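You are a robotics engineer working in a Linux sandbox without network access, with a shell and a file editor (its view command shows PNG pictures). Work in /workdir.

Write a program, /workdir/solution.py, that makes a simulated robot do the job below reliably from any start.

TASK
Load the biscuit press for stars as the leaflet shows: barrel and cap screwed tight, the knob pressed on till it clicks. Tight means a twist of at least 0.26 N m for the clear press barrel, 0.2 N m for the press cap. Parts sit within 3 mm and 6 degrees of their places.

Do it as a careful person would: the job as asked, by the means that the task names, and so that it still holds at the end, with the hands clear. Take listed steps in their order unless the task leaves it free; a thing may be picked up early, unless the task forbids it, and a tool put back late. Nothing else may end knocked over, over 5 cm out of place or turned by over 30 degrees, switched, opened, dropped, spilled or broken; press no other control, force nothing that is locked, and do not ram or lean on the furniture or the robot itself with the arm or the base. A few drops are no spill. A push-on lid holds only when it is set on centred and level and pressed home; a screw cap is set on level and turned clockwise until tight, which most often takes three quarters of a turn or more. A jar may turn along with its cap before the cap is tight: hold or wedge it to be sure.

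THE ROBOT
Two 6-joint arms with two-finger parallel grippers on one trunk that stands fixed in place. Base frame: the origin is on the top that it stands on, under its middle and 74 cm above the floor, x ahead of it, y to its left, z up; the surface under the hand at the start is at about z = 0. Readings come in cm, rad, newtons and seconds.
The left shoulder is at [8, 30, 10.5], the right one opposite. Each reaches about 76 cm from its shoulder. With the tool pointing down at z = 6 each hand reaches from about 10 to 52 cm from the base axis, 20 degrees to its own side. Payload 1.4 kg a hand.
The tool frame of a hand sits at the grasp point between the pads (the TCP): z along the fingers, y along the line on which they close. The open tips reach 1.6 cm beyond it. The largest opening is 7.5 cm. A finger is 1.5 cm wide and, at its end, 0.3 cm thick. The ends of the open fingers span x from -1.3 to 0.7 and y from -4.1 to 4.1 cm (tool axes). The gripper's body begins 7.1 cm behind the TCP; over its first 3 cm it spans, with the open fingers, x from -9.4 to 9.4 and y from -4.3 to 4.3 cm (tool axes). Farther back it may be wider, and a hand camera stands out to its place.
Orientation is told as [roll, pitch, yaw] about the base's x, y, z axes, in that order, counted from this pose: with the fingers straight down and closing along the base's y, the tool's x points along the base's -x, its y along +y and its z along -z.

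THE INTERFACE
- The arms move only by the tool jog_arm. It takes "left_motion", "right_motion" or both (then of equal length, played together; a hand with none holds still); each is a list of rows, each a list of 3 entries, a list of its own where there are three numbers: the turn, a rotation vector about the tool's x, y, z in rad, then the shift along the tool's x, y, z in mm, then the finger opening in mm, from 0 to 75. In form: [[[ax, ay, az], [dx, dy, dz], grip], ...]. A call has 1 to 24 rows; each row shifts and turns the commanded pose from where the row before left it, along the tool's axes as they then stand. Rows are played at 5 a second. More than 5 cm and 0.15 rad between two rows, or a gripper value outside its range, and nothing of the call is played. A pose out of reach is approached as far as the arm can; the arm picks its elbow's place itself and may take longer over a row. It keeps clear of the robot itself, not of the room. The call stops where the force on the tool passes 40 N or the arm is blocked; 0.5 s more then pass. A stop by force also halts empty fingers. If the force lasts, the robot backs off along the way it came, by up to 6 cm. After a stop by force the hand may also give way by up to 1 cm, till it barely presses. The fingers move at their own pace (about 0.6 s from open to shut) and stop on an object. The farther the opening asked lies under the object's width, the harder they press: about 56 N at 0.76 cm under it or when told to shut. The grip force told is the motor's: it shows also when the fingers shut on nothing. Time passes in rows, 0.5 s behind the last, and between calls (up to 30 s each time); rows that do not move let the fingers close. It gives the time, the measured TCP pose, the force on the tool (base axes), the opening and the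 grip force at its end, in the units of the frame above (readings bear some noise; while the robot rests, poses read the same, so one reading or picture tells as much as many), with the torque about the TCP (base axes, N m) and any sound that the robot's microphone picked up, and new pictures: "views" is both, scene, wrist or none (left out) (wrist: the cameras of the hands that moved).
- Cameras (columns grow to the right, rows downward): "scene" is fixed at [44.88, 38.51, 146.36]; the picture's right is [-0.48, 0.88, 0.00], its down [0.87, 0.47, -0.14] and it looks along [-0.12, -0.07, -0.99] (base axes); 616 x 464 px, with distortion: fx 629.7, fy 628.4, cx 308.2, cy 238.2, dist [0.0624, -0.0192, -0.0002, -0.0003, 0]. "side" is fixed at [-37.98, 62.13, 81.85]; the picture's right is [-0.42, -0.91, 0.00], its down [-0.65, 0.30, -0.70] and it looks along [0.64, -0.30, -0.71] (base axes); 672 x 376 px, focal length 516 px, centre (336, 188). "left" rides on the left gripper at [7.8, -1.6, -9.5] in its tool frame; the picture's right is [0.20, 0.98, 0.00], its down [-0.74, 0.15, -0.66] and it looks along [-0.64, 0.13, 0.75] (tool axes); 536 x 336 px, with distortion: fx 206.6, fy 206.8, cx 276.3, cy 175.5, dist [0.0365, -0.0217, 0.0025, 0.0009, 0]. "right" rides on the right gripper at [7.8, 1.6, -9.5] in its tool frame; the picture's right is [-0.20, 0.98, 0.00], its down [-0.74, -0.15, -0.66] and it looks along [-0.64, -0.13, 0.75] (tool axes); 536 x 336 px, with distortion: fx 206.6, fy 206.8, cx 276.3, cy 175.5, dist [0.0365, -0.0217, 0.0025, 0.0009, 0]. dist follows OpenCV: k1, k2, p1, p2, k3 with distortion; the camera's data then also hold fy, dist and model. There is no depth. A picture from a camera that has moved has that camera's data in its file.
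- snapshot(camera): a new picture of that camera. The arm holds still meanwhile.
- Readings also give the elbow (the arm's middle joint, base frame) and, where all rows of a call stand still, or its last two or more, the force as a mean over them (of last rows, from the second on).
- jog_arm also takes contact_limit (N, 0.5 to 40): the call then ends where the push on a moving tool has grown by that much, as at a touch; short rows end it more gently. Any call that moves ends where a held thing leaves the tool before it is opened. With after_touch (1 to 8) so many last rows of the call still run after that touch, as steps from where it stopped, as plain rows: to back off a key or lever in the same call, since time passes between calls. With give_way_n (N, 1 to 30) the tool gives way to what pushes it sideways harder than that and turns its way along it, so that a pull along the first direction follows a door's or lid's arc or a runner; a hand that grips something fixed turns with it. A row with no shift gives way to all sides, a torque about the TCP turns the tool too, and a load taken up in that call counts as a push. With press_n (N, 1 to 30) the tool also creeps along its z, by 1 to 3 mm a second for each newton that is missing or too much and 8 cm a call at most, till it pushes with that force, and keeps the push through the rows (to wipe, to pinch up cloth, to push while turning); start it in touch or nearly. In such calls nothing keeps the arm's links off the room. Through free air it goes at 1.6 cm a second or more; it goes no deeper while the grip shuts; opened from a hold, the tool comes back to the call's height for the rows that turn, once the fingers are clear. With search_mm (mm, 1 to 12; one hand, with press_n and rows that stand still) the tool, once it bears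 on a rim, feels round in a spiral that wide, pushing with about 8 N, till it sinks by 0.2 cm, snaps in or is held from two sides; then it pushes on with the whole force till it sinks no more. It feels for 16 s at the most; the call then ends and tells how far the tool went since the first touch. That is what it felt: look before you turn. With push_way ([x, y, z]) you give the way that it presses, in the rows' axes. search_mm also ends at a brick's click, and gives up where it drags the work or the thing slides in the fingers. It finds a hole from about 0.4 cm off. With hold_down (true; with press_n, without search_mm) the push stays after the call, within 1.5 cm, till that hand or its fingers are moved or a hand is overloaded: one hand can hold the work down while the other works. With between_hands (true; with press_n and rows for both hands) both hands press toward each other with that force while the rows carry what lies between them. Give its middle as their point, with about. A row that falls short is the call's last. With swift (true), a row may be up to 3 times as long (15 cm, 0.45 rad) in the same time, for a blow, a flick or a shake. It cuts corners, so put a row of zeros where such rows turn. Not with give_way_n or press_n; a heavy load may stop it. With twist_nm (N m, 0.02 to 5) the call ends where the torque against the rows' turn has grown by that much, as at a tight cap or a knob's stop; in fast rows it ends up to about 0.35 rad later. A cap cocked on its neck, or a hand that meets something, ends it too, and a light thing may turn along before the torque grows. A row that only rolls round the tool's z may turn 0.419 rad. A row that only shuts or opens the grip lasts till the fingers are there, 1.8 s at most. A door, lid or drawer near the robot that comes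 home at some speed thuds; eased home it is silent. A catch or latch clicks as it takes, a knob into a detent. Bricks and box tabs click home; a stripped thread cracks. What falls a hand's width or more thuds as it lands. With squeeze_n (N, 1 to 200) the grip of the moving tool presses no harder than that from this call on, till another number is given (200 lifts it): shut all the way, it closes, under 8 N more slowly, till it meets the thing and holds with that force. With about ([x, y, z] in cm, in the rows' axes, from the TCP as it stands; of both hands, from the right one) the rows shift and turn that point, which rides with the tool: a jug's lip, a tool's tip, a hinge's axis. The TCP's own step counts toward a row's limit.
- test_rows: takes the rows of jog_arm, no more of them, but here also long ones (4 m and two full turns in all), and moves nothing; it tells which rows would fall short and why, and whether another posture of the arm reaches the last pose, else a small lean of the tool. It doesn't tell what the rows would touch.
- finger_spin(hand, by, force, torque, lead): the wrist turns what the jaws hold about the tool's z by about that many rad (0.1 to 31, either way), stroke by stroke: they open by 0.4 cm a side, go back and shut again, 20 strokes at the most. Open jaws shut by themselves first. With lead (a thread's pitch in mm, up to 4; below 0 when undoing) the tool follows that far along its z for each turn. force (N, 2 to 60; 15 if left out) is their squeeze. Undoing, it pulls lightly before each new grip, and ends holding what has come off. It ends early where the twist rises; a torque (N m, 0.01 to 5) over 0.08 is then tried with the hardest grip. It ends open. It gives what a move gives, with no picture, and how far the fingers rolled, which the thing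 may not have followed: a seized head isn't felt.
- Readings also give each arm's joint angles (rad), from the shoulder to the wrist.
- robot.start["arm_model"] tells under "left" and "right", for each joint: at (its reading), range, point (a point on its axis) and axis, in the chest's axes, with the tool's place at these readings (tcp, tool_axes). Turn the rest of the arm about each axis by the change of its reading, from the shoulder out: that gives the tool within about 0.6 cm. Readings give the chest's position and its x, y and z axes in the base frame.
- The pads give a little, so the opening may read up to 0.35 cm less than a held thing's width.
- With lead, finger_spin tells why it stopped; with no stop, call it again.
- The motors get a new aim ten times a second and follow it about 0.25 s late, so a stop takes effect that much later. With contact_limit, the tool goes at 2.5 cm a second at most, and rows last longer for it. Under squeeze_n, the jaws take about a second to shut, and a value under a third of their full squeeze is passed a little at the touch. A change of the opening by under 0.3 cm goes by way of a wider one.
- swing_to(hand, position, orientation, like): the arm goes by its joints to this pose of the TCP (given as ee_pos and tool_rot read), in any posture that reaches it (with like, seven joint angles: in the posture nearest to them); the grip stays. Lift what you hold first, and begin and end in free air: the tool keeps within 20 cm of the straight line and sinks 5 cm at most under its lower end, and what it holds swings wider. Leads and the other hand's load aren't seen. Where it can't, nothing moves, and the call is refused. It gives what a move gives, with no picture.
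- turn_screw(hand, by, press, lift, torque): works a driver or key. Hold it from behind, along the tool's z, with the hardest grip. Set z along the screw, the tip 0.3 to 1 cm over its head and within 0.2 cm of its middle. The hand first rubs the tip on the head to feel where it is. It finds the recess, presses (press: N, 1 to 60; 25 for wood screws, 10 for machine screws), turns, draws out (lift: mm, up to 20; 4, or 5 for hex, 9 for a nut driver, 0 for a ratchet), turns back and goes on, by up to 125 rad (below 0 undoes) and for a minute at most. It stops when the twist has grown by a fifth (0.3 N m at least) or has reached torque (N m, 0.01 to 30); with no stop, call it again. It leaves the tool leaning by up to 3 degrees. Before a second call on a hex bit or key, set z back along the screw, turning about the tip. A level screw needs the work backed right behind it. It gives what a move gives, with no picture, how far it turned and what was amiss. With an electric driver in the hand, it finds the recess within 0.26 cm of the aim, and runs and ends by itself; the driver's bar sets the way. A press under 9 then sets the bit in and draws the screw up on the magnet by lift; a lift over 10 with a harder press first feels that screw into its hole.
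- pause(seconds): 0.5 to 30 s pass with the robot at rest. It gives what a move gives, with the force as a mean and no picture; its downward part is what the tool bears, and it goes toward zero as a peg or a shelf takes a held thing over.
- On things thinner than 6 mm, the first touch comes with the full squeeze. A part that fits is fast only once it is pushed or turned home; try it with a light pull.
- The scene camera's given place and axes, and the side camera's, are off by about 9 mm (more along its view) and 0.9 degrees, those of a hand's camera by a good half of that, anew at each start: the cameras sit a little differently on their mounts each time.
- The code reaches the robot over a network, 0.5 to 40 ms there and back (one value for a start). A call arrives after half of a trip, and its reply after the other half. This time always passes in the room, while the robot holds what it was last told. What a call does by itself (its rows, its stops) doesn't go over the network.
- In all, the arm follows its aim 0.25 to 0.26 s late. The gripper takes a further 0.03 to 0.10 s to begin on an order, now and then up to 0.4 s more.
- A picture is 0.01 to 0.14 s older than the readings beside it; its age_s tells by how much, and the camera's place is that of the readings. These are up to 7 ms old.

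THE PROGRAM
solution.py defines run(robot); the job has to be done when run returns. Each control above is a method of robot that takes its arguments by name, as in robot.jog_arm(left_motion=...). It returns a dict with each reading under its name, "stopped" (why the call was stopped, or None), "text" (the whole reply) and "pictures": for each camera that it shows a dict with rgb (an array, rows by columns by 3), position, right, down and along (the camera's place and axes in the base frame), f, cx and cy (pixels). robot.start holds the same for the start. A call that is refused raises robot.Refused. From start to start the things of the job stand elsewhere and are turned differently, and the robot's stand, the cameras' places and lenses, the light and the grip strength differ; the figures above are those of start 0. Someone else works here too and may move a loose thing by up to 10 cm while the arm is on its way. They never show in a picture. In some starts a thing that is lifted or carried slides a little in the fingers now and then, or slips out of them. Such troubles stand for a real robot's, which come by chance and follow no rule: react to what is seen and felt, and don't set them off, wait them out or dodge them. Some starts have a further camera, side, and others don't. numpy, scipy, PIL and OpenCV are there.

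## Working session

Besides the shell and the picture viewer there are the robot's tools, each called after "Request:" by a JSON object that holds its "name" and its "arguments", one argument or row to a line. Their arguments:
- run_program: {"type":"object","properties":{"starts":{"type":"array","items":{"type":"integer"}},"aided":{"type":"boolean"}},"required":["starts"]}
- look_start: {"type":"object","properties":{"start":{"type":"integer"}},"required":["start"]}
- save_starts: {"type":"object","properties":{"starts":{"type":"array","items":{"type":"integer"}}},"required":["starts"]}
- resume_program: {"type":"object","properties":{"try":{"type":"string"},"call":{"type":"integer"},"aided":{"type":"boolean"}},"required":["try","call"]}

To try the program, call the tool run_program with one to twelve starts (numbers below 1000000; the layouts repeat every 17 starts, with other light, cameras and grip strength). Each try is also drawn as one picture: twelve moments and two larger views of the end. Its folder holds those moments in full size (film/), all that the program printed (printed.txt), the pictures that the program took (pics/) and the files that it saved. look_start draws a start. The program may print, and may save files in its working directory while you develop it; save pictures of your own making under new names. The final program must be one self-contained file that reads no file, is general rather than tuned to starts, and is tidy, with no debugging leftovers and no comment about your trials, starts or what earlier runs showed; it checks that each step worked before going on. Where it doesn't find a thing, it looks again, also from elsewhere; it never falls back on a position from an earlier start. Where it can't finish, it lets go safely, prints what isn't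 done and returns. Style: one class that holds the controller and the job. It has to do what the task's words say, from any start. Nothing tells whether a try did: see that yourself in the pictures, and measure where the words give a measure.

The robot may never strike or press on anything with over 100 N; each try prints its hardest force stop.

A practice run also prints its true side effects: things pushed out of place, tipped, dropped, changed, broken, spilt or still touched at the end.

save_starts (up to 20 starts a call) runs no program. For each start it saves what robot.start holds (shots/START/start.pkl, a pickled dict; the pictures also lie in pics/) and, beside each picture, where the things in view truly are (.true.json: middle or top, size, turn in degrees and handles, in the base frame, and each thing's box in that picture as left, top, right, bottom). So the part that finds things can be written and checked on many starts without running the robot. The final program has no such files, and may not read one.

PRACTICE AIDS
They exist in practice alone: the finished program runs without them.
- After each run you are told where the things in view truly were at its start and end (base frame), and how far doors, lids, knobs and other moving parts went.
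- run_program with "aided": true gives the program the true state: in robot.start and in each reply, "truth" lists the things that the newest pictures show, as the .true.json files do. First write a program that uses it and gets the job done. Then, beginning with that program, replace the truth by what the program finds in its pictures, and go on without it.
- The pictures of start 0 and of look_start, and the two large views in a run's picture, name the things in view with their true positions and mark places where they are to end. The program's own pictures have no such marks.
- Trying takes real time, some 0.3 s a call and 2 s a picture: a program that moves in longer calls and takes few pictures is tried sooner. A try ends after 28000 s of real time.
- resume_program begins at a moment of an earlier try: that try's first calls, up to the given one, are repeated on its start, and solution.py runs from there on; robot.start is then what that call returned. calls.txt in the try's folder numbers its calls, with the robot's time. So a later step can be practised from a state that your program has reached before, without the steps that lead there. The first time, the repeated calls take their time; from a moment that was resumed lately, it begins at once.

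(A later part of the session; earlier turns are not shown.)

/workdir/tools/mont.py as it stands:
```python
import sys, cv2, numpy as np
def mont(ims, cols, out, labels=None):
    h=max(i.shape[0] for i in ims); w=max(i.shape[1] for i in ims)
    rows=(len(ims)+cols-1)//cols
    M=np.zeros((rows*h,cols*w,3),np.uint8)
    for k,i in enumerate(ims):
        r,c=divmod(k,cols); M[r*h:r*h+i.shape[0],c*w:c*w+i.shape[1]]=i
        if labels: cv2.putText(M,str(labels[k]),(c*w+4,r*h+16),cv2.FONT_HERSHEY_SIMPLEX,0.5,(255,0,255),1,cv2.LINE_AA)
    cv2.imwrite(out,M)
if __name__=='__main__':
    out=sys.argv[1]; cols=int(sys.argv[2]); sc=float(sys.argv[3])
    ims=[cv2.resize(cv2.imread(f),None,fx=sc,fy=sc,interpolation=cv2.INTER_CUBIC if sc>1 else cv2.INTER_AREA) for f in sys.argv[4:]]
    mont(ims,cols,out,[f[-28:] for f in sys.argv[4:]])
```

Request:
{"name": "look_start", "arguments": {
  "start": 5
}}

```text
time_s: 0.0
left_ee_pos: [39.72, 29.61, 12.57]
left_tool_rot: [-0.005, 0.014, 0.002]
left_ft_force: [0.1, -0.4, 0.2]
left_wrist_torque: [0.01, 0.03, 0.0]
left_grip_width: 7.5
left_grasp_force: 0.0
left_joint angles: [0.009, 0.445, 0.0, 1.279, 1.431, 1.566, 0.01]
left_elbow: [19.37, 29.7, 34.4]
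right_ee_pos: [39.82, -29.64, 11.53]
right_tool_rot: [0.005, 0.012, -0.002]
right_ft_force: [0.5, 0.0, -0.2]
right_wrist_torque: [0.03, 0.02, 0.0]
right_grip_width: 7.47
right_grasp_force: 0.1
right_joint angles: [0.007, 0.442, 0.0, 1.323, 1.388, 1.566, 0.009]
right_elbow: [19.42, -29.76, 34.63]
chest position: [0.0, 0.0, 10.49]
chest axes: [[1.0, 0.0, 0.0], [0.0, 1.0, 0.0], [0.0, 0.0, 1.0]]
pictures: runs/002_start5/pics/000_scene.png, runs/002_start5/pics/000_right.png, runs/002_start5/pics/000_left.png, runs/002_start5/pics/000_side.png
```

```bash
cd /workdir; python3 tools/mont.py out/m1.png 3 1 shots/{0,1,2,3,4,5,6,7,8}/pics/000_side.png;  python3 tools/mont.py out/m2.png 3 1 shots/{0,1,2,3,4,5,6,7,8,9,10,11}/pics/000_left.png; python3 -c "
import cv2
i=cv2.imread('shots/5/pics/000_scene.png')[0:300,400:616]
cv2.imwrite('out/l.png',cv2.resize(i,None,fx=5,fy=5,interpolation=cv2.INTER_CUBIC))"
```

```text
(no output)
```

View /workdir/out/m1.png

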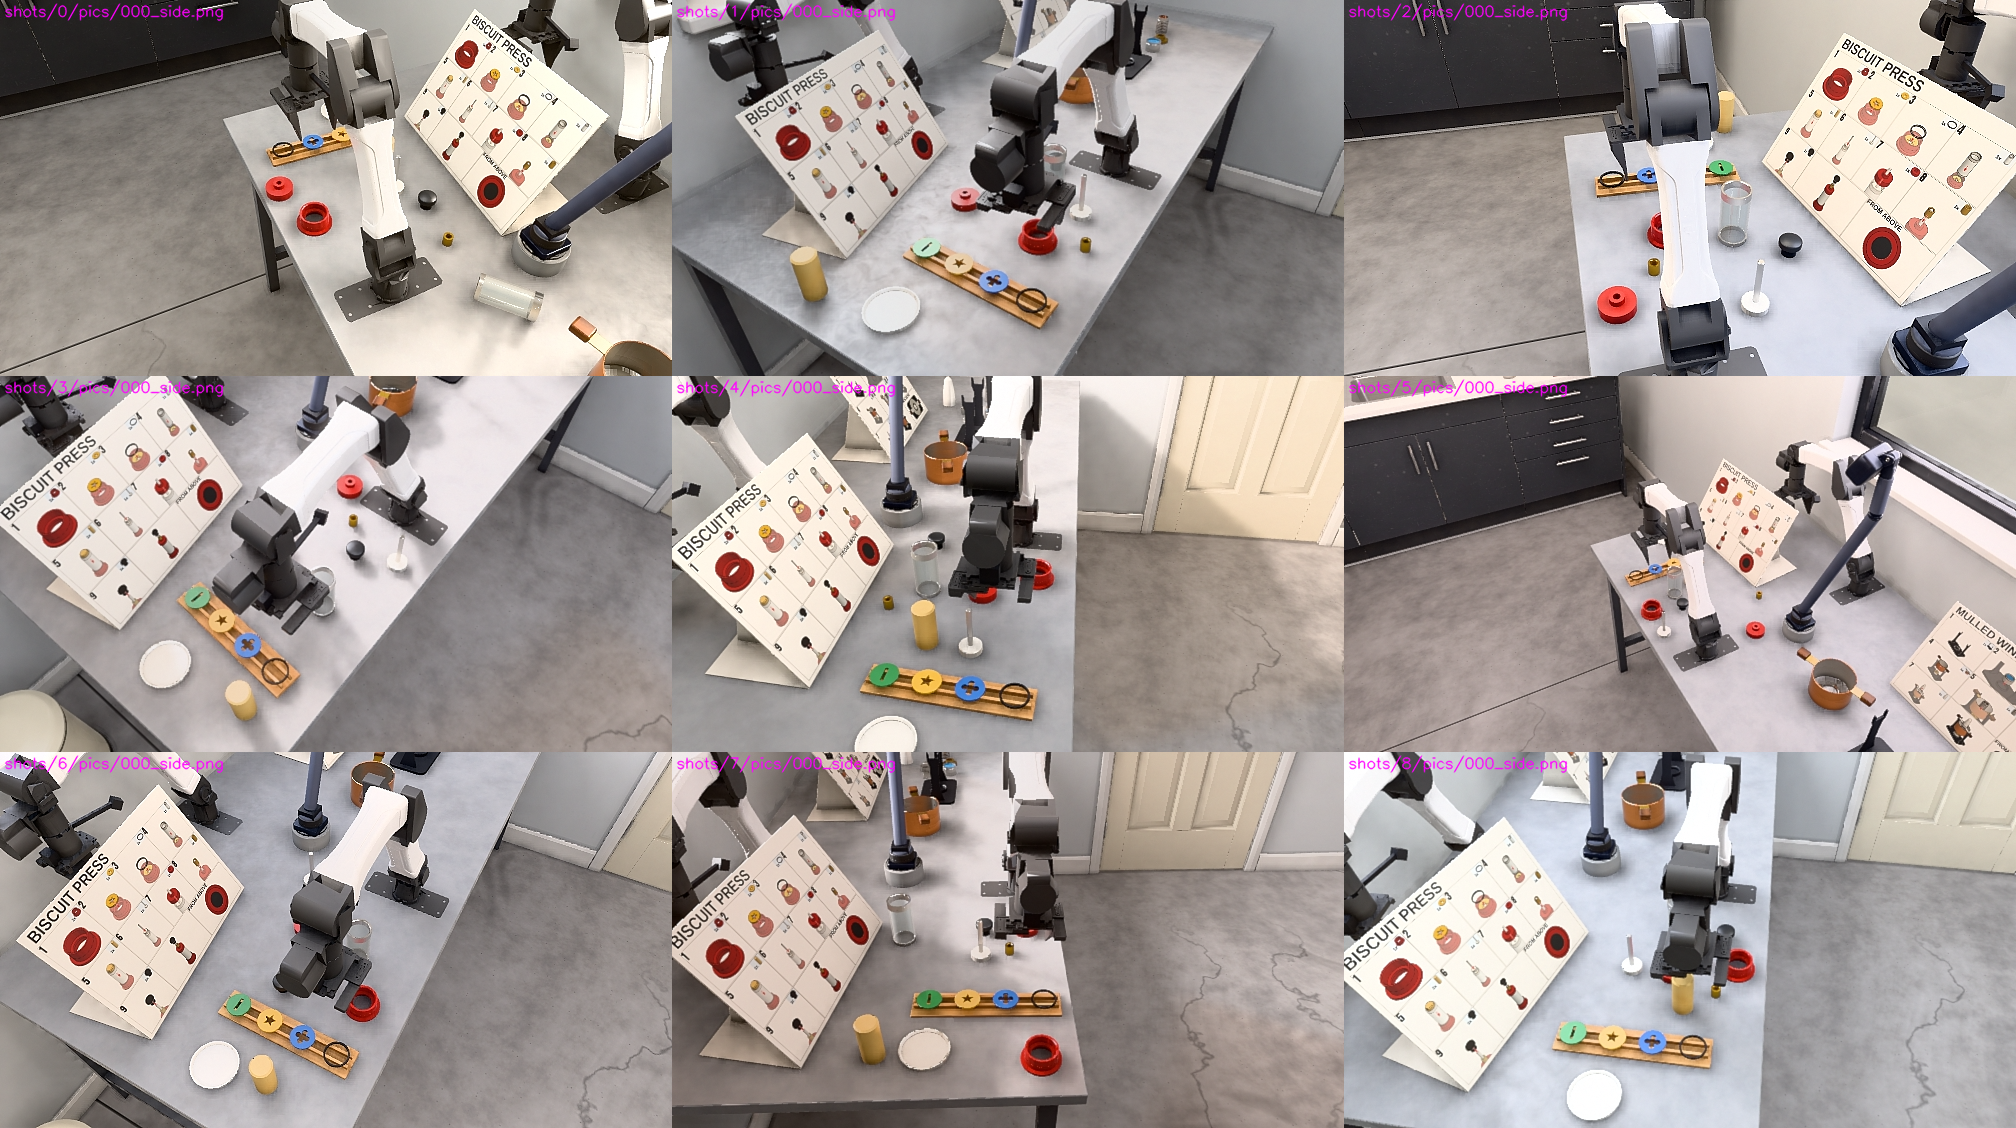

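View /workdir/out/m2.png

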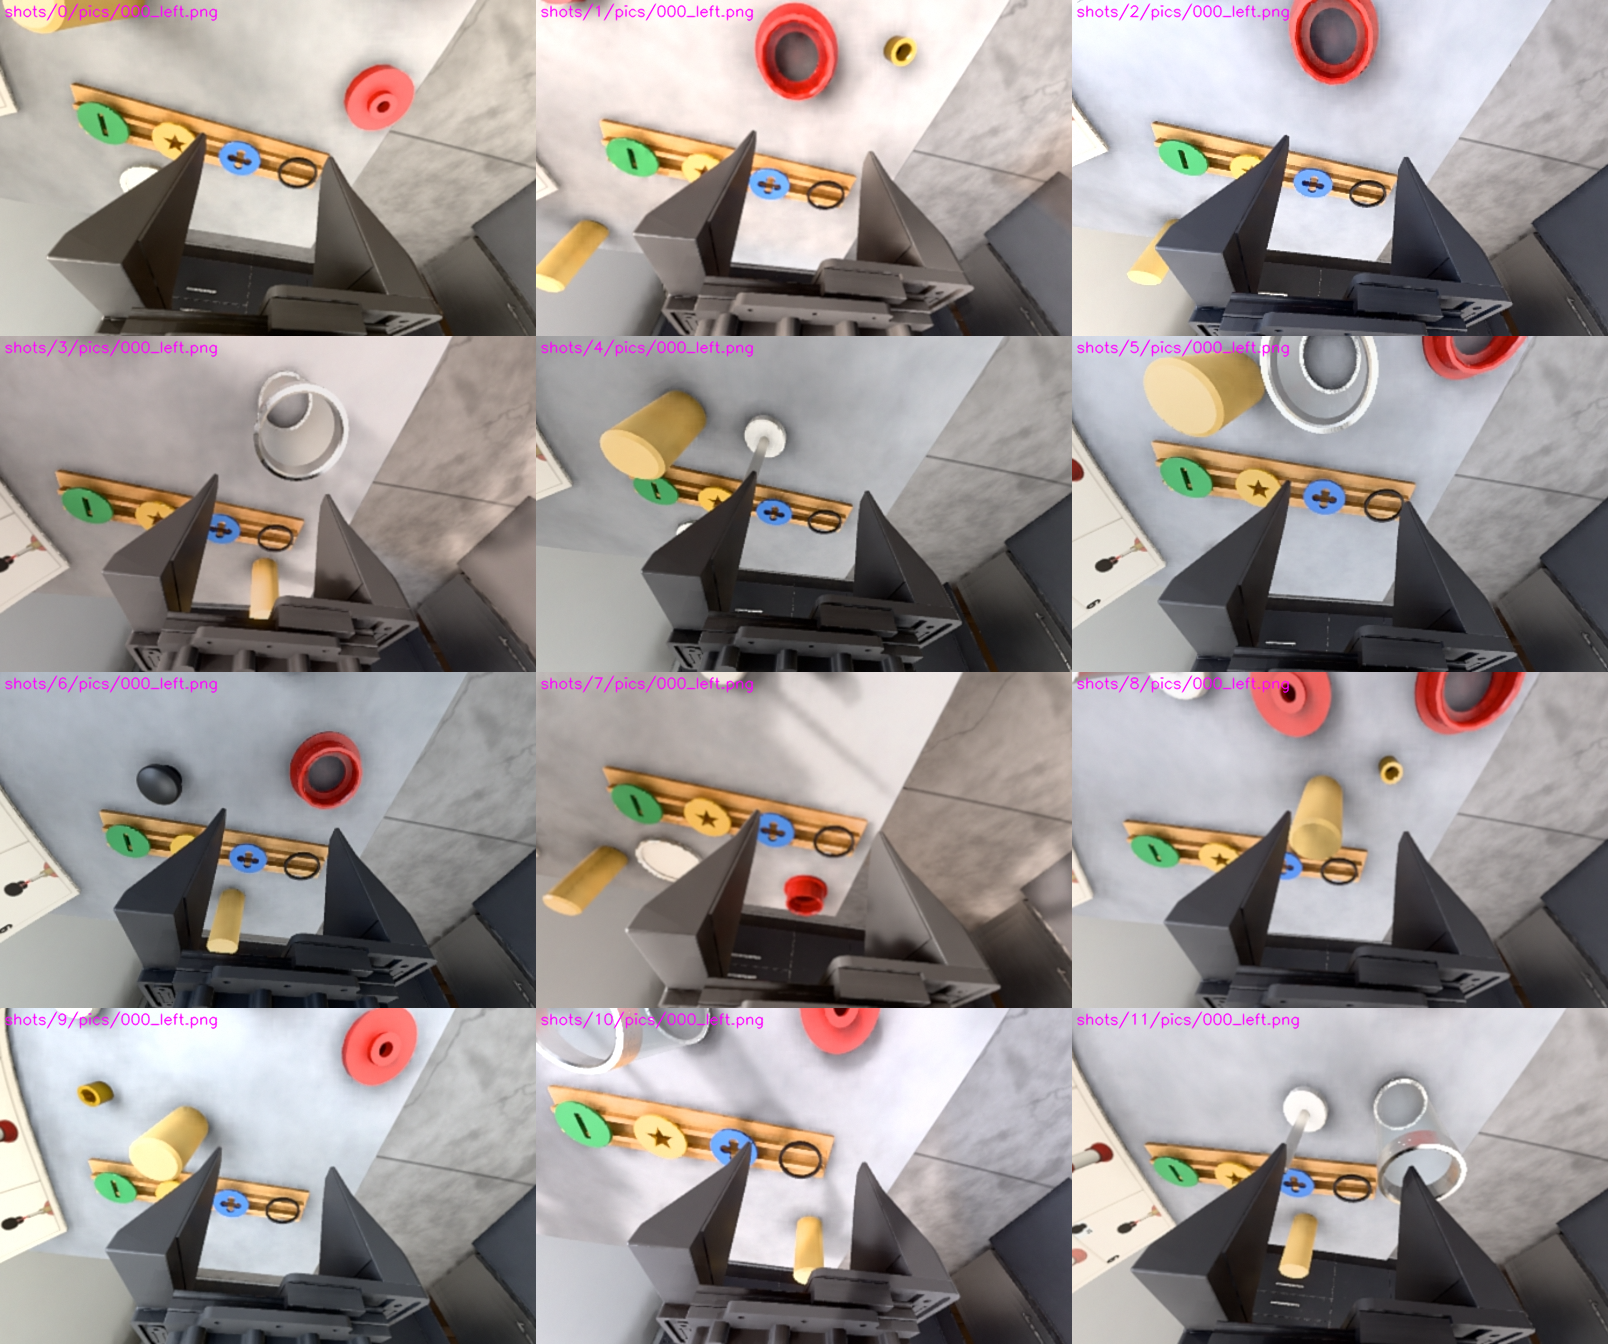

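View /workdir/runs/002_start5/pics/000_scene.png

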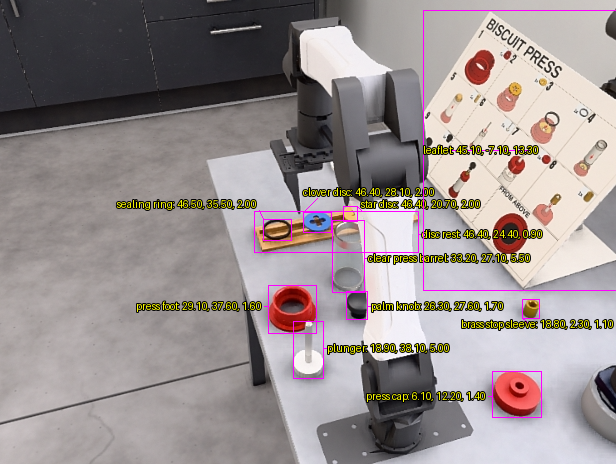

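Request:
{"name": "save_starts", "arguments": {
  "starts": [17,18,19,20,21,22,23,24,34,35,36,51,68,1000,1001,1002,54321,54322,99999,777777]
}}

```text
shots/17: start.pkl, pics/000_scene.true.json, pics/000_right.true.json, pics/000_left.true.json, pics/000_side.true.json
shots/18: start.pkl, pics/000_scene.true.json, pics/000_right.true.json, pics/000_left.true.json, pics/000_side.true.json
shots/19: start.pkl, pics/000_scene.true.json, pics/000_right.true.json, pics/000_left.true.json, pics/000_side.true.json
shots/20: start.pkl, pics/000_scene.true.json, pics/000_right.true.json, pics/000_left.true.json, pics/000_side.true.json
shots/21: start.pkl, pics/000_scene.true.json, pics/000_right.true.json, pics/000_left.true.json, pics/000_side.true.json
shots/22: start.pkl, pics/000_scene.true.json, pics/000_right.true.json, pics/000_left.true.json, pics/000_side.true.json
shots/23: start.pkl, pics/000_scene.true.json, pics/000_right.true.json, pics/000_left.true.json, pics/000_side.true.json
shots/24: start.pkl, pics/000_scene.true.json, pics/000_right.true.json, pics/000_left.true.json, pics/000_side.true.json
shots/34: start.pkl, pics/000_scene.true.json, pics/000_right.true.json, pics/000_left.true.json, pics/000_side.true.json
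shots/35: start.pkl, pics/000_scene.true.json, pics/000_right.true.json, pics/000_left.true.json, pics/000_side.true.json
shots/36: start.pkl, pics/000_scene.true.json, pics/000_right.true.json, pics/000_left.true.json, pics/000_side.true.json
shots/51: start.pkl, pics/000_scene.true.json, pics/000_right.true.json, pics/000_left.true.json, pics/000_side.true.json
shots/68: start.pkl, pics/000_scene.true.json, pics/000_right.true.json, pics/000_left.true.json, pics/000_side.true.json
shots/1000: start.pkl, pics/000_scene.true.json, pics/000_right.true.json, pics/000_left.true.json, pics/000_side.true.json
shots/1001: start.pkl, pics/000_scene.true.json, pics/000_right.true.json, pics/000_left.true.json, pics/000_side.true.json
shots/1002: start.pkl, pics/000_scene.true.json, pics/000_right.true.json, pics/000_left.true.json, pics/000_side.true.json
shots/54321: start.pkl, pics/000_scene.true.json, pics/000_right.true.json, pics/000_left.true.json, pics/000_side.true.json
shots/54322: start.pkl, pics/000_scene.true.json, pics/000_right.true.json, pics/000_left.true.json, pics/000_side.true.json
shots/99999: start.pkl, pics/000_scene.true.json, pics/000_right.true.json, pics/000_left.true.json, pics/000_side.true.json
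shots/777777: start.pkl, pics/000_scene.true.json, pics/000_right.true.json, pics/000_left.true.json, pics/000_side.true.json
```

```bash
cd /workdir; cat > tools/lay.py <<'E'
import json,glob,pickle,sys
names=['press foot','clear press barrel','roll of chilled dough','plunger','press cap','brass stop sleeve','palm knob','disc rest','star disc','sealing ring','dough dish','leaflet']
for s in map(int,sys.argv[1:]):
    T={}
    for f in glob.glob(f'shots/{s}/pics/*.true.json'):
        for t in json.load(open(f))['things']: T[t['name']]=t
    st=pickle.load(open(f'shots/{s}/start.pkl','rb'))
    print(s,s%17,len(st['pictures']), st['pictures']['scene']['position'], st['pictures']['scene']['f'],st['pictures']['left']['f'],st['pictures']['left']['cx'],st['pictures']['left']['rgb'].shape)
    print('   ',' | '.join(f"{n.split()[-1] if n!='star disc' else 'star'} {T[n]['centre'][0]:.0f},{T[n]['centre'][1]:.0f}"+(f" T{T[n]['tilt']} y{T[n]['yaw']}" if T[n]['tilt'] else '')+(f" y{T[n]['yaw']}" if n in('disc rest','leaflet') else '') if n in T else n+' ?' for n in names), [n for n in T if n not in names and 'disc' not in n])
E
sleep 1; python3 tools/lay.py 17 18 19 20 21 22 23 24 34 35 36 51 68 1000 1001 1002 54321 54322 99999 777777
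```

```text
17 0 4 [ 55.25  28.01 145.31] 629.7 206.6 276.3 (336, 536, 3)
    foot 26,36 | barrel -6,13 T90 y130.0 | dough 35,16 | plunger 28,16 | cap 38,40 | sleeve 10,14 | knob 21,13 | rest 48,23 y87.0 | star 48,20 | ring 48,34 | dish 58,16 | leaflet 27,-7 y177.0 []
18 1 4 [ 47.95 -18.98 138.05] 629.7 206.6 276.3 (336, 536, 3)
    foot 36,27 | barrel 22,22 | dough 67,2 | plunger 25,31 | cap 34,9 | sleeve 33,36 | knob 12,19 | rest 50,23 y88.0 | star 50,20 | ring 50,34 | dish 63,16 | leaflet 40,-13 y-168.0 []
19 2 4 [ 43.66 -19.54 100.84] 588.7 206.6 276.3 (336, 536, 3)
    foot 35,27 | barrel 32,16 | dough 68,7 | plunger 16,18 | cap 21,38 | sleeve 27,31 | knob 26,8 | rest 51,24 y87.0 | star 50,20 | ring 51,35 | dish 63,16 | leaflet 33,-10 y-170.0 []
20 3 4 [ 54.6  -8.6 106.4] 503.4 206.6 276.3 (336, 536, 3)
    foot 30,13 | barrel 36,30 | dough 60,33 | plunger 18,36 | cap 8,16 | sleeve 15,23 | knob 22,28 | rest 51,22 y85.0 | star 51,18 | ring 52,33 | dish 63,16 | leaflet 45,-10 y-170.0 []
21 4 4 [ 40.42 -18.49 104.93] 535.8 206.6 276.3 (336, 536, 3)
    foot 20,35 | barrel 27,13 | dough 42,16 | plunger 42,25 | cap 27,24 | sleeve 33,7 | knob 11,12 | rest 52,23 y86.0 | star 52,19 | ring 53,34 | dish 63,16 | leaflet 33,-9 y177.0 []
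22 5 4 [-29.74  55.49  76.91] 629.7 206.6 276.3 (336, 536, 3)
    foot 29,38 | barrel 33,27 | dough 36,20 | plunger 19,38 | cap 6,12 | sleeve 19,2 | knob 26,28 | rest 46,24 y89.0 | star 46,21 | ring 46,36 | dish 63,16 | leaflet 45,-7 y-175.0 []
23 6 4 [ 45.09 -20.16 100.89] 524.1 206.6 276.3 (336, 536, 3)
    foot 38,34 | barrel 29,28 | dough 61,26 | plunger 14,8 | cap 27,14 | sleeve 12,18 | knob 42,18 | rest 51,24 y90.0 | star 51,20 | ring 51,35 | dish 63,16 | leaflet 46,-11 y-170.0 []
24 7 4 [ 69.99  -0.55 106.47] 612.0 206.6 276.3 (336, 536, 3)
    foot 60,31 | barrel 26,3 | dough 59,2 | plunger 32,20 | cap 23,31 | sleeve 31,27 | knob 24,21 | rest 47,22 y89.0 | star 47,18 | ring 48,33 | dish 58,10 | leaflet 39,-16 y169.0 []
34 0 4 [ 52.    37.92 144.84] 629.7 206.6 276.3 (336, 536, 3)
    foot 26,36 | barrel -6,13 T90 y130.0 | dough 35,16 | plunger 28,16 | cap 38,40 | sleeve 10,14 | knob 21,13 | rest 48,23 y87.0 | star 48,20 | ring 48,34 | dish 58,16 | leaflet 27,-7 y177.0 []
35 1 4 [ 60.2   -4.92 103.31] 449.4 206.6 276.3 (336, 536, 3)
    foot 36,27 | barrel 22,22 | dough 67,2 | plunger 25,31 | cap 34,9 | sleeve 33,36 | knob 12,19 | rest 50,23 y88.0 | star 50,20 | ring 50,34 | dish 63,16 | leaflet 40,-13 y-168.0 []
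36 2 4 [ 30.43 -27.59 134.86] 629.7 206.6 276.3 (336, 536, 3)
    foot 35,27 | barrel 32,16 | dough 68,7 | plunger 16,18 | cap 21,38 | sleeve 27,31 | knob 26,8 | rest 51,24 y87.0 | star 50,20 | ring 51,35 | dish 63,16 | leaflet 33,-10 y-170.0 []
51 0 4 [81.15 43.39 88.48] 574.9 206.6 276.3 (336, 536, 3)
    foot 26,36 | barrel -6,13 T90 y130.0 | dough 35,16 | plunger 28,16 | cap 38,40 | sleeve 10,14 | knob 21,13 | rest 48,23 y87.0 | star 48,20 | ring 48,34 | dish 58,16 | leaflet 27,-7 y177.0 []
68 0 4 [ 57.58  33.38 144.  ] 629.7 206.6 276.3 (336, 536, 3)
    foot 26,36 | barrel -6,13 T90 y130.0 | dough 35,16 | plunger 28,16 | cap 38,40 | sleeve 10,14 | knob 21,13 | rest 48,23 y87.0 | star 48,20 | ring 48,34 | dish 58,16 | leaflet 27,-7 y177.0 []
1000 14 4 [ 45.97  -8.89 107.08] 523.1 206.6 276.3 (336, 536, 3)
    foot 24,33 | barrel 28,6 | dough 67,26 | plunger 26,18 | cap 37,25 | sleeve 36,35 | knob 14,22 | rest 53,22 y92.0 | star 53,19 | ring 52,34 | dish 63,16 | leaflet 33,-10 y176.0 []
1001 15 4 [ 45.77  -0.11 106.47] 629.7 206.6 276.3 (336, 536, 3)
    foot 26,12 | barrel 37,24 | dough 63,38 | plunger 29,20 | cap 6,13 | sleeve 20,22 | knob 40,15 | rest 52,21 y90.0 | star 52,17 | ring 52,32 | dish 63,16 | leaflet 28,-9 y-172.0 []
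1002 16 4 [ 40.    -1.89 105.11] 488.6 206.6 276.3 (336, 536, 3)
    foot 42,30 | barrel 39,20 | dough 65,26 | plunger 24,6 | cap 20,23 | sleeve 30,13 | knob 43,8 | rest 52,18 y90.0 | star 52,14 | ring 52,29 | dish 63,10 | leaflet 39,-15 y-174.0 []
54321 6 4 [ 29.94  54.25 137.01] 565.6 206.6 276.3 (336, 536, 3)
    foot 38,34 | barrel 29,28 | dough 61,26 | plunger 14,8 | cap 27,14 | sleeve 12,18 | knob 42,18 | rest 51,24 y90.0 | star 51,20 | ring 51,35 | dish 63,16 | leaflet 46,-11 y-170.0 []
54322 7 4 [5.7480e+01 7.0000e-02 1.0943e+02] 518.6 206.6 276.3 (336, 536, 3)
    foot 60,31 | barrel 26,3 | dough 59,2 | plunger 32,20 | cap 23,31 | sleeve 31,27 | knob 24,21 | rest 47,22 y89.0 | star 47,18 | ring 48,33 | dish 58,10 | leaflet 39,-16 y169.0 []
99999 5 4 [ 42.17  46.35 105.62] 528.3 206.6 276.3 (336, 536, 3)
    foot 29,38 | barrel 33,27 | dough 36,20 | plunger 19,38 | cap 6,12 | sleeve 19,2 | knob 26,28 | rest 46,24 y89.0 | star 46,21 | ring 46,36 | dish 63,16 | leaflet 45,-7 y-175.0 []
777777 10 4 [ 11.13  -2.98 101.46] 607.4 206.6 276.3 (336, 536, 3)
    foot 17,6 | barrel 34,18 | dough 58,34 | plunger 34,6 | cap 31,30 | sleeve 12,15 | knob 21,34 | rest 46,19 y93.0 | star 46,15 | ring 45,30 | dish 63,16 | leaflet 36,-13 y177.0 []
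```

```bash
cd /workdir; cat > tools/kin.py <<'E'
import numpy as np, pickle
from scipy.spatial.transform import Rotation as Rot
R0=np.diag([-1.,1.,-1.])
def rpy2R(r): return Rot.from_euler('xyz',r).as_matrix()@R0
def R2rpy(R): return Rot.from_matrix(R@R0).as_euler('xyz')
def rv(v): return Rot.from_rotvec(v).as_matrix()
J=[0,1,3,4,5,6]
class Arm:
    def __init__(s,start,hand='left'):
        m=start['arm_model'][hand]; c=np.array(start['chest position'])
        s.q0=np.array(m['at'])[J]; s.rng=np.array(m['range'])[J]
        s.pt=np.array(m['point'])[J]+c; ax=np.array(m['axis'])[J]; s.ax=ax/np.linalg.norm(ax,axis=1)[:,None]
        s.p0=np.array(m['tcp'])+c
        u,_,v=np.linalg.svd(np.array(m['tool_axes']).T); s.R0=u@v
    def fk(s,q,full=False):
        R=np.eye(3); t=np.zeros(3); P=[];A=[]
        for i in range(6):
            P.append(R@s.pt[i]+t); A.append(R@s.ax[i])
            Ri=rv(s.ax[i]*(q[i]-s.q0[i]))
            t=t+R@(s.pt[i]-Ri@s.pt[i]); R=R@Ri
        p=R@s.p0+t; Rt=R@s.R0
        return (p,Rt,np.array(P),np.array(A)) if full else (p,Rt)
    def ik(s,p,R,q=None,clip=False):
        if q is None:
            q=s.q0.copy(); q[0]=-np.arctan2(p[1]-s.pt[0,1],p[0]-s.pt[0,0])
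        q=np.array(q,float)
        for it in range(60):
            pc,Rc,P,A=s.fk(q,True)
            e=np.r_[(p-pc)/20,Rot.from_matrix(R@Rc.T).as_rotvec()]
            if np.abs(e).max()<1e-5: break
            Jm=np.r_[np.cross(A,pc-P).T/20,A.T]
            d=np.linalg.solve(Jm.T@Jm+1e-4*np.eye(6),Jm.T@e)
            q=q+d*min(1,0.4/np.abs(d).max())
        ok=np.abs(e).max()<1e-3
        margin=np.minimum(q-s.rng[:,0],s.rng[:,1]-q).min()
        return q,(margin if ok else -9)
if __name__=='__main__':
    a=Arm(pickle.load(open('shots/1/start.pkl','rb')))
    print('min outward tilt (deg) for joint margin 0.03')
    rs=[8,12,16,20,24,28,32,36,40,44,48,52,56,60,64,68]
    print('z\\r',*[f'{r:3d}' for r in rs])
    for z in [1,3,6,9,12,14,16,18,20,22,24,26,30,35]:
        row=[]
        for r in rs:
            best=None
            for t in range(-30,91,2):
                q,m=a.ik(np.array([6+r,30,z]),rpy2R([0,-np.radians(t),0]))
                if m>0.03: best=t;break
            row.append(best)
        print(f'{z:3d}',*[f'{b:3d}' if b is not None else '  -' for b in row])
E
python3 tools/kin.py
```

```text
min outward tilt (deg) for joint margin 0.03
z\r   8  12  16  20  24  28  32  36  40  44  48  52  56  60  64  68
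  1 -30 -30 -30 -30 -30 -30 -24 -18 -12  -4   4  12  22  30  40  50
  3 -30 -30 -30 -30 -30 -28 -22 -16 -10  -2   6  14  24  32  42  52
  6 -30 -30 -30 -30 -28 -22 -18 -12  -6   0   8  16  26  34  44  52
  9 -30 -30 -28 -24 -20 -16 -12  -6  -2   4  12  20  28  38  46  56
 12  -6 -16 -16 -16 -14 -10  -6  -2   4   8  16  24  32  40  48  58
 14   8  -4  -8 -10  -8  -6  -2   2   6  12  18  26  34  42  50  60
 16  20   6   0  -2  -2   0   2   6  10  14  20  28  36  44  52  62
 18  28  14   6   4   4   4   6  10  14  18  24  32  40  46  56  64
 20  34  20  14  10   8   8  10  12  16  22  26  34  42  50  58  66
 22  40  26  20  16  14  14  14  16  20  24  30  38  44  52  60  68
 24  44  32  24  20  18  18  18  20  24  28  34  40  48  54  62  72
 26  48  38  30  26  22  22  22  24  28  32  36  44  50  58  66  74
 30  54  46  40  34  32  30  30  32  34  38  44  50  58  64  72  80
 35  62  56  50  46  42  42  42  42  44  48  54  60  66  72  80  88
```

```bash
cd /workdir; cat > tools/dev.py <<'E'
# development helper, pasted in front of experiments
import numpy as np, pickle, os, time
from scipy.spatial.transform import Rotation as Rot
R0=np.diag([-1.,1.,-1.])
def rpy2R(r): return Rot.from_euler('xyz',r).as_matrix()@R0
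def R2rpy(R): return Rot.from_matrix(R@R0).as_euler('xyz')
def rv(v): return Rot.from_rotvec(v).as_matrix()
BASE=np.array([6.,30.,0.])
def pose_at(p,tilt=0.,roll=0.):
    az=np.arctan2(p[1]-30,p[0]-6)
    return rv([0,0,az])@rv([0,-np.radians(tilt),0])@R0@rv([0,0,np.radians(roll)])
class Dev:
    def __init__(s,robot):
        s.r=robot; s.log=[]; s.truth={}; s.take(robot.start,'start'); s.sync(); s.grip=s.w*10 if s.w<7.4 else 75
    def take(s,o,tag):
        s.o=o; s.p=np.array(o['left_ee_pos']); s.R=rpy2R(o['left_tool_rot']); s.w=o['left_grip_width']
        for t in o.get('truth',[]) or []: s.truth[t['name']]=t
        d={k:v for k,v in o.items() if not k.startswith('right')}; d['tag']=tag
        if hasattr(s,'cp'): d['cp']=s.cp.copy(); d['cR']=s.cR.copy()
        s.log.append(d)
        return o
    def sync(s): s.cp=s.p.copy(); s.cR=s.R.copy()
    def show(s,tag=''):
        o=s.o
        e=np.degrees(Rot.from_matrix(s.R@s.cR.T).as_rotvec())
        extra=[l for l in o['text'].split('\n') if not l.startswith(('left_','right_','chest','time_s','pictures','truth'))]
        print(f"[{len(s.log)-1}] {tag} t={o['time_s']:.1f} p={s.p} err={np.round(s.p-s.cp,2)} rot={np.round(e,1)} F={o['left_ft_force']} T={o['left_wrist_torque']} w={s.w} g={o['left_grasp_force']} stop={o['stopped']}",extra if extra else '')
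    def rows(s,p,R,grip,step=4.,turn=0.13,n=None):
        dr=Rot.from_matrix(s.cR.T@R).as_rotvec()
        if n is None: n=max(1,int(np.ceil(max(np.linalg.norm(p-s.cp)/step,np.linalg.norm(dr)/turn))))
        out=[]; Rc=s.cR
        for i in range(n):
            out.append([list(map(float,dr/n)),list(map(float,Rc.T@(p-s.cp)/n*10)),float(grip)]); Rc=Rc@rv(dr/n)
        return out
    def go(s,p=None,R=None,grip=None,tag='',hold=0,step=4.,n=None,quiet=False,**kw):
        p=s.cp if p is None else np.array(p,float); R=s.cR if R is None else R
        if grip is not None: s.grip=grip
        rows=s.rows(p,R,s.grip,step,n=n)+[[[0,0,0],[0,0,0],float(s.grip)]]*hold
        s.cp=p.copy(); s.cR=R.copy()
        while rows:
            k=dict(kw)
            if len(rows)>24: k.pop('views',None)
            o=s.take(s.r.jog_arm(left_motion=rows[:24],**k),tag); rows=rows[24:]
            if o['stopped']: break
        if not quiet: s.show(tag)
        if o['stopped']: s.sync()
        return o
    def call(s,name,tag='',**kw):
        o=s.take(getattr(s.r,name)(**kw),tag or name); s.show(tag or name); return o
    def T(s,name): return np.array(s.truth[name]['centre'])
    def save(s):
        pickle.dump(s.log,open('log.pkl','wb'))
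E
cat > exp1.py <<'E'
def run(robot):
    d=Dev(robot)
    print(os.getcwd(), os.path.exists('/workdir/tools/dev.py'))
    try:
        d.go(d.cp+[0,0,4],rv([0,-0.25,0])@d.cR,tag='up',views='both')
        d.go(hold=2,tag='still')
        d.go(hold=2,tag='still')
        rng=np.random.default_rng(0)
        P=[(24,0,17,6,0),(24,-25,17,6,0),(24,-45,17,6,0),(18,-30,17,10,0),(18,-30,17,10,40),(18,-30,17,10,-40),(18,0,17,10,0),(18,0,17,10,80),(18,0,17,10,-80),
           (28,-10,22,20,0),(28,-10,24,25,0),(24,-15,24,25,0),(32,-10,17,10,0),(38,-10,16,12,0),(44,-10,16,18,0),(48,-15,16,26,0),(38,-10,16,12,0),(32,-10,17,10,0),(24,0,17,6,0),(24,0,17,6,60),(24,0,17,6,0),(24,0,17,6,-60),(24,0,17,6,0),(24,0,17,26,0),(24,0,17,6,0)]
        for r,az,z,t,ro in P:
            p=BASE+[r*np.cos(np.radians(az)),r*np.sin(np.radians(az)),z]
            d.go(p,pose_at(p,t,ro),tag=f'view{r,az,z,t,ro}',hold=1,views='wrist')
    finally: d.save()
E
cat tools/dev.py exp1.py > solution.py
```

```text
(no output)
```

Request:
{"name": "run_program", "arguments": {
  "starts": [1],
  "aided": true
}}

```text
start 1: the program ran to its end; ended at 50 s after 28 calls; force stops 0; side effects: none; picture: runs/004_start1/film.png
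truly, at the start (base frame, cm): press foot middle [36.0, 27.3, 1.6], turned -130.0 degrees; star disc middle [50.0, 19.6, 2.0], turned 178.0 degrees; sealing ring middle [50.5, 34.3, 2.0], turned 178.0 degrees; roll of chilled dough middle [66.8, 1.9, 4.5], turned -164.0 degrees; plunger middle [24.8, 30.7, 5.0], turned -170.0 degrees; brass stop sleeve middle [33.3, 35.7, 1.1], turned -46.0 degrees; clear press barrel middle [21.7, 22.5, 5.5], turned -151.0 degrees; press cap middle [33.5, 8.9, 1.4], turned 53.0 degrees; palm knob middle [12.4, 18.6, 1.7], turned -52.0 degrees; clover disc middle [50.3, 26.9, 2.0], turned 178.0 degrees; disc rest middle [50.2, 23.3, 0.9], turned 88.0 degrees; leaflet middle [39.8, -13.1, 13.3], turned -168.0 degrees; ribbon disc middle [49.8, 12.2, 2.0], turned 178.0 degrees; dough dish middle [63.0, 15.5, 0.5], turned -180.0 degrees
truly, at the end (base frame, cm): press foot middle [36.0, 27.3, 1.6], turned -130.0 degrees; star disc middle [50.0, 19.6, 2.0], turned 178.0 degrees; sealing ring middle [50.5, 34.3, 2.0], turned 178.0 degrees; roll of chilled dough middle [66.8, 1.9, 4.5], turned -164.0 degrees; plunger middle [24.8, 30.7, 5.0], turned -170.0 degrees; brass stop sleeve middle [33.3, 35.7, 1.1], turned -46.0 degrees; clear press barrel middle [21.7, 22.5, 5.5], turned -151.0 degrees; press cap middle [33.5, 8.9, 1.4], turned 53.0 degrees; palm knob middle [12.4, 18.6, 1.7], turned -52.0 degrees; leaflet middle [39.8, -13.1, 13.3], turned -168.0 degrees; clover disc middle [50.3, 26.9, 2.0], turned 178.0 degrees; disc rest middle [50.2, 23.3, 0.9], turned 88.0 degrees; ribbon disc middle [49.8, 12.2, 2.0], turned 178.0 degrees; dough dish middle [63.0, 15.5, 0.5], turned -180.0 degrees
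2] rot=[-0.1 -0.4 -0.3] F=[-2.7, 0.3, -1.8] T=[-0.03, -0.01, -0.06] w=7.52 g=0.1 stop=None ["left joints allow a turn about the tool's z of: [2.094, -2.094]"]
[19] view(48, -15, 16, 26, 0) t=33.2 p=[52.15 17.59 16.35] err=[-0.21  0.01  0.35] rot=[-0.1 -0.1 -0. ] F=[0.7, 0.4, 0.3] T=[0.0, -0.01, 0.0] w=7.52 g=0.1 stop=None ["left joints allow a turn about the tool's z of: [2.094, -2.094]"]
[20] view(38, -10, 16, 12, 0) t=34.5 p=[43.66 23.22 15.71] err=[ 0.24 -0.18 -0.29] rot=[ 0.   0.1 -0.3] F=[1.2, -0.3, 0.6] T=[0.0, -0.01, -0.02] w=7.52 g=0.1 stop=None ["left joints allow a turn about the tool's z of: [2.094, -2.094]"]
[21] view(32, -10, 17, 10, 0) t=35.7 p=[37.55 24.3  16.75] err=[ 0.04 -0.14 -0.25] rot=[ 0.1  0.5 -0.3] F=[0.6, -0.2, 0.4] T=[0.0, 0.02, 0.05] w=7.52 g=0.1 stop=None ["left joints allow a turn about the tool's z of: [2.094, -2.094]"]
[22] view(24, 0, 17, 6, 0) t=37.0 p=[30.26 29.85 16.86] err=[ 0.26 -0.15 -0.14] rot=[ 0.1 -0.  -0.4] F=[1.4, -0.5, 0.6] T=[-0.01, 0.04, 0.01] w=7.52 g=0.0 stop=None ["left joints allow a turn about the tool's z of: [2.094, -2.094]"]
[23] view(24, 0, 17, 6, 60) t=39.5 p=[30.09 29.92 16.92] err=[ 0.09 -0.08 -0.08] rot=[-0.2  0.2  0.1] F=[0.2, -0.2, 0.3] T=[0.01, 0.01, 0.03] w=7.52 g=0.0 stop=None ["left joints allow a turn about the tool's z of: [1.047, -3.142]"]
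[24] view(24, 0, 17, 6, 0) t=42.0 p=[29.87 29.95 16.91] err=[-0.13 -0.05 -0.09] rot=[ 0.3  0.1 -0.5] F=[-1.0, 1.1, -0.9] T=[0.03, -0.02, -0.01] w=7.52 g=0.0 stop=None ["left joints allow a turn about the tool's z of: [2.094, -2.094]"]
[25] view(24, 0, 17, 6, -60) t=44.6 p=[30.12 29.94 16.94] err=[ 0.12 -0.06 -0.06] rot=[ 0.2  0.1 -0.7] F=[1.0, -0.6, 1.2] T=[-0.01, 0.02, 0.01] w=7.52 g=0.1 stop=None ["left joints allow a turn about the tool's z of: [3.142, -1.047]"]
[26] view(24, 0, 17, 6, 0) t=47.1 p=[29.86 29.95 16.93] err=[-0.14 -0.05 -0.07] rot=[-0.3  0.   0.3] F=[-0.2, -0.4, -0.7] T=[0.01, 0.04, 0.03] w=7.52 g=0.0 stop=None ["left joints allow a turn about the tool's z of: [2.094, -2.094]"]
[27] view(24, 0, 17, 26, 0) t=48.4 p=[30.06 29.98 17.06] err=[ 0.06 -0.02  0.06] rot=[-0.1  0.2 -0.1] F=[1.2, 0.3, 0.4] T=[-0.01, -0.03, 0.0] w=7.52 g=0.0 stop=None ["left joints allow a turn about the tool's z of: [2.269, -2.269]"]
[28] view(24, 0, 17, 6, 0) t=49.7 p=[29.9  29.95 16.9 ] err=[-0.1  -0.05 -0.1 ] rot=[-0.1 -0.3 -0.1] F=[-0.8, 0.2, -0.6] T=[-0.02, -0.01, 0.01] w=7.52 g=0.0 stop=None ["left joints allow a turn about the tool's z of: [2.094, -2.094]"]
```

```bash
cd /workdir; ls runs/004_start1 runs/004_start1/pics | head -30; cut -c1-210 runs/004_start1/printed.txt | head -22; head -c 600 runs/004_start1/calls.txt; python3 tools/mont.py out/m2.png 4 0.9 $(ls runs/004_start1/pics/*left.png | head -20)
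```

```text
runs/004_start1:
calls.txt
film
film.png
log.pkl
pics
printed.txt
solution.py

runs/004_start1/pics:
000_left.json
000_left.png
000_right.json
000_right.png
000_scene.json
000_scene.png
000_side.json
000_side.png
001_left.json
001_left.png
001_scene.json
001_scene.png
004_left.json
004_left.png
005_left.json
005_left.png
007_left.json
007_left.png
008_left.json
008_left.png
/workdir/runs/004_start1 True
[1] up t=1.0 p=[39.73 29.53 15.03] err=[-0.01 -0.03 -0.14] rot=[ 0.1  0.5 -0.1] F=[-0.2, 0.1, -0.2] T=[0.0, -0.01, 0.0] w=7.52 g=0.0 stop=None ["left joints allow a turn about the tool's z of: [2.094, -2.094]"]
[2] still t=2.2 p=[39.73 29.57 15.04] err=[-0.01  0.01 -0.13] rot=[ 0.   0.5 -0.1] F=[0.9, 0.2, 1.2] T=[0.01, -0.06, -0.03] w=7.52 g=0.0 stop=None ["left joints allow a turn about the tool's z of: [2.094, -2.09
[3] still t=3.3 p=[39.73 29.57 15.04] err=[-0.01  0.01 -0.13] rot=[ 0.   0.5 -0.1] F=[0.3, 0.0, -0.5] T=[0.01, -0.01, 0.0] w=7.52 g=0.1 stop=None ["left joints allow a turn about the tool's z of: [2.094, -2.094
[4] view(24, 0, 17, 6, 0) t=4.6 p=[30.23 29.92 16.88] err=[ 0.23 -0.08 -0.12] rot=[-0.3  0.1 -0. ] F=[0.9, -0.3, 0.4] T=[0.0, -0.02, -0.01] w=7.52 g=0.1 stop=None ["left joints allow a turn about the tool's z o
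[5] view(24, -25, 17, 6, 0) t=6.1 p=[27.63 19.95 16.91] err=[-0.12  0.09 -0.09] rot=[-0.2  0.1  0.3] F=[-1.0, 0.4, -1.0] T=[0.01, -0.03, -0.01] w=7.52 g=0.0 stop=None ["left joints allow a turn about the tool's
[6] view(24, -45, 17, 6, 0) t=7.4 p=[23.   13.07 16.94] err=[ 0.03  0.04 -0.06] rot=[-0.1  0.3  0.4] F=[0.6, 0.3, 0.9] T=[0.03, 0.04, 0.0] w=7.52 g=0.1 stop=None ["left joints allow a turn about the tool's z of
[7] view(18, -30, 17, 10, 0) t=8.8 p=[21.64 20.97 17.08] err=[ 0.05 -0.03  0.08] rot=[ 0.3  0.2 -0.1] F=[0.6, -0.8, 0.5] T=[-0.01, 0.01, 0.03] w=7.52 g=0.3 stop=None ["left joints allow a turn about the tool's 
[8] view(18, -30, 17, 10, 40) t=10.7 p=[21.67 20.86 17.01] err=[ 0.08 -0.14  0.01] rot=[-0.4  0.2  0.4] F=[-0.4, 0.1, 0.3] T=[-0.01, 0.0, -0.01] w=7.52 g=0.1 stop=None ["left joints allow a turn about the tool'
[9] view(18, -30, 17, 10, -40) t=13.6 p=[21.7  20.96 17.  ] err=[ 0.11 -0.04  0.  ] rot=[ 0.3 -0.1 -0.7] F=[-0.2, -0.8, 0.8] T=[0.03, 0.0, -0.03] w=7.52 g=0.0 stop=None ["left joints allow a turn about the tool
[10] view(18, 0, 17, 10, 0) t=14.9 p=[23.73 29.81 16.82] err=[-0.27 -0.19 -0.18] rot=[-0.3  0.4 -0.2] F=[-0.7, 0.3, 0.6] T=[-0.04, 0.0, -0.01] w=7.52 g=0.0 stop=None ["left joints allow a turn about the tool's 
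[11] view(18, 0, 17, 10, 80) t=17.8 p=[24.16 29.85 17.1 ] err=[ 0.16 -0.15  0.1 ] rot=[-0.4 -0.   0.2] F=[1.2, -0.8, 0.4] T=[-0.04, 0.0, -0.02] w=7.52 g=0.1 stop=None ["left joints allow a turn about the tool's
[12] view(18, 0, 17, 10, -80) t=23.0 p=[24.18 30.06 17.05] err=[0.18 0.06 0.05] rot=[ 0.5 -0.2 -0.6] F=[-0.2, 0.0, 0.7] T=[-0.02, -0.01, 0.0] w=7.52 g=0.1 stop=None ["left joints allow a turn about the tool's z
[13] view(28, -10, 22, 20, 0) t=26.3 p=[33.5  25.22 21.85] err=[-0.07  0.08 -0.15] rot=[ 0.1 -0.1  0.4] F=[-0.4, 0.6, -1.3] T=[-0.01, -0.03, 0.01] w=7.52 g=0.0 stop=None ["left joints allow a turn about the too
[14] view(28, -10, 24, 25, 0) t=27.2 p=[33.44 25.23 23.5 ] err=[-0.13  0.09 -0.5 ] rot=[0.3 1.1 0.4] F=[1.0, -0.3, -1.7] T=[0.02, 0.02, 0.02] w=7.52 g=0.0 stop=None ["left joints allow a turn about the tool's z
[15] view(24, -15, 24, 25, 0) t=28.4 p=[29.3  23.87 24.06] err=[0.12 0.08 0.06] rot=[-0.  -0.1  0.4] F=[1.2, 0.1, 0.7] T=[-0.02, -0.01, 0.02] w=7.52 g=0.0 stop=None ["left joints allow a turn about the tool's z
[16] view(32, -10, 17, 10, 0) t=29.7 p=[37.42 24.29 16.87] err=[-0.09 -0.15 -0.13] rot=[-0.2 -0.4 -0.5] F=[-0.5, -0.1, -1.4] T=[-0.02, -0.01, 0.01] w=7.52 g=0.1 stop=None ["left joints allow a turn about the to
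[17] view(38, -10, 16, 12, 0) t=30.9 p=[43.27 23.29 16.15] err=[-0.15 -0.11  0.15] rot=[-0.1 -0.3 -0.2] F=[-0.9, 0.7, -0.9] T=[0.0, -0.05, 0.01] w=7.52 g=0.1 stop=None ["left joints allow a turn about the tool'
[18] view(44, -10, 16, 18, 0) t=32.0 p=[49.07 22.27 16.32] err=[-0.26 -0.09  0.32] rot=[-0.1 -0.4 -0.3] F=[-2.7, 0.3, -1.8] T=[-0.03, -0.01, -0.06] w=7.52 g=0.1 stop=None ["left joints allow a turn about the to
[19] view(48, -15, 16, 26, 0) t=33.2 p=[52.15 17.59 16.35] err=[-0.21  0.01  0.35] rot=[-0.1 -0.1 -0. ] F=[0.7, 0.4, 0.3] T=[0.0, -0.01, 0.0] w=7.52 g=0.1 stop=None ["left joints allow a turn about the tool's z
[20] view(38, -10, 16, 12, 0) t=34.5 p=[43.66 23.22 15.71] err=[ 0.24 -0.18 -0.29] rot=[ 0.   0.1 -0.3] F=[1.2, -0.3, 0.6] T=[0.0, -0.01, -0.02] w=7.52 g=0.1 stop=None ["left joints allow a turn about the tool'
[21] view(32, -10, 17, 10, 0) t=35.7 p=[37.55 24.3  16.75] err=[ 0.04 -0.14 -0.25] rot=[ 0.1  0.5 -0.3] F=[0.6, -0.2, 0.4] T=[0.0, 0.02, 0.05] w=7.52 g=0.1 stop=None ["left joints allow a turn about the tool's 
1 1.0 s jog_arm
2 2.2 s jog_arm
3 3.3 s jog_arm
4 4.6 s jog_arm
5 6.1 s jog_arm
6 7.4 s jog_arm
7 8.8 s jog_arm
8 10.7 s jog_arm
9 13.6 s jog_arm
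10 14.9 s jog_arm
11 17.8 s jog_arm
12 23.0 s jog_arm
13 26.3 s jog_arm
14 27.2 s jog_arm
15 28.4 s jog_arm
16 29.7 s jog_arm
17 30.9 s jog_arm
18 32.0 s jog_arm
19 33.2 s jog_arm
20 34.5 s jog_arm
21 35.7 s jog_arm
22 37.0 s jog_arm
23 39.5 s jog_arm
24 42.0 s jog_arm
25 44.6 s jog_arm
26 47.1 s jog_arm
27 48.4 s jog_arm
28 49.7 s jog_arm
```

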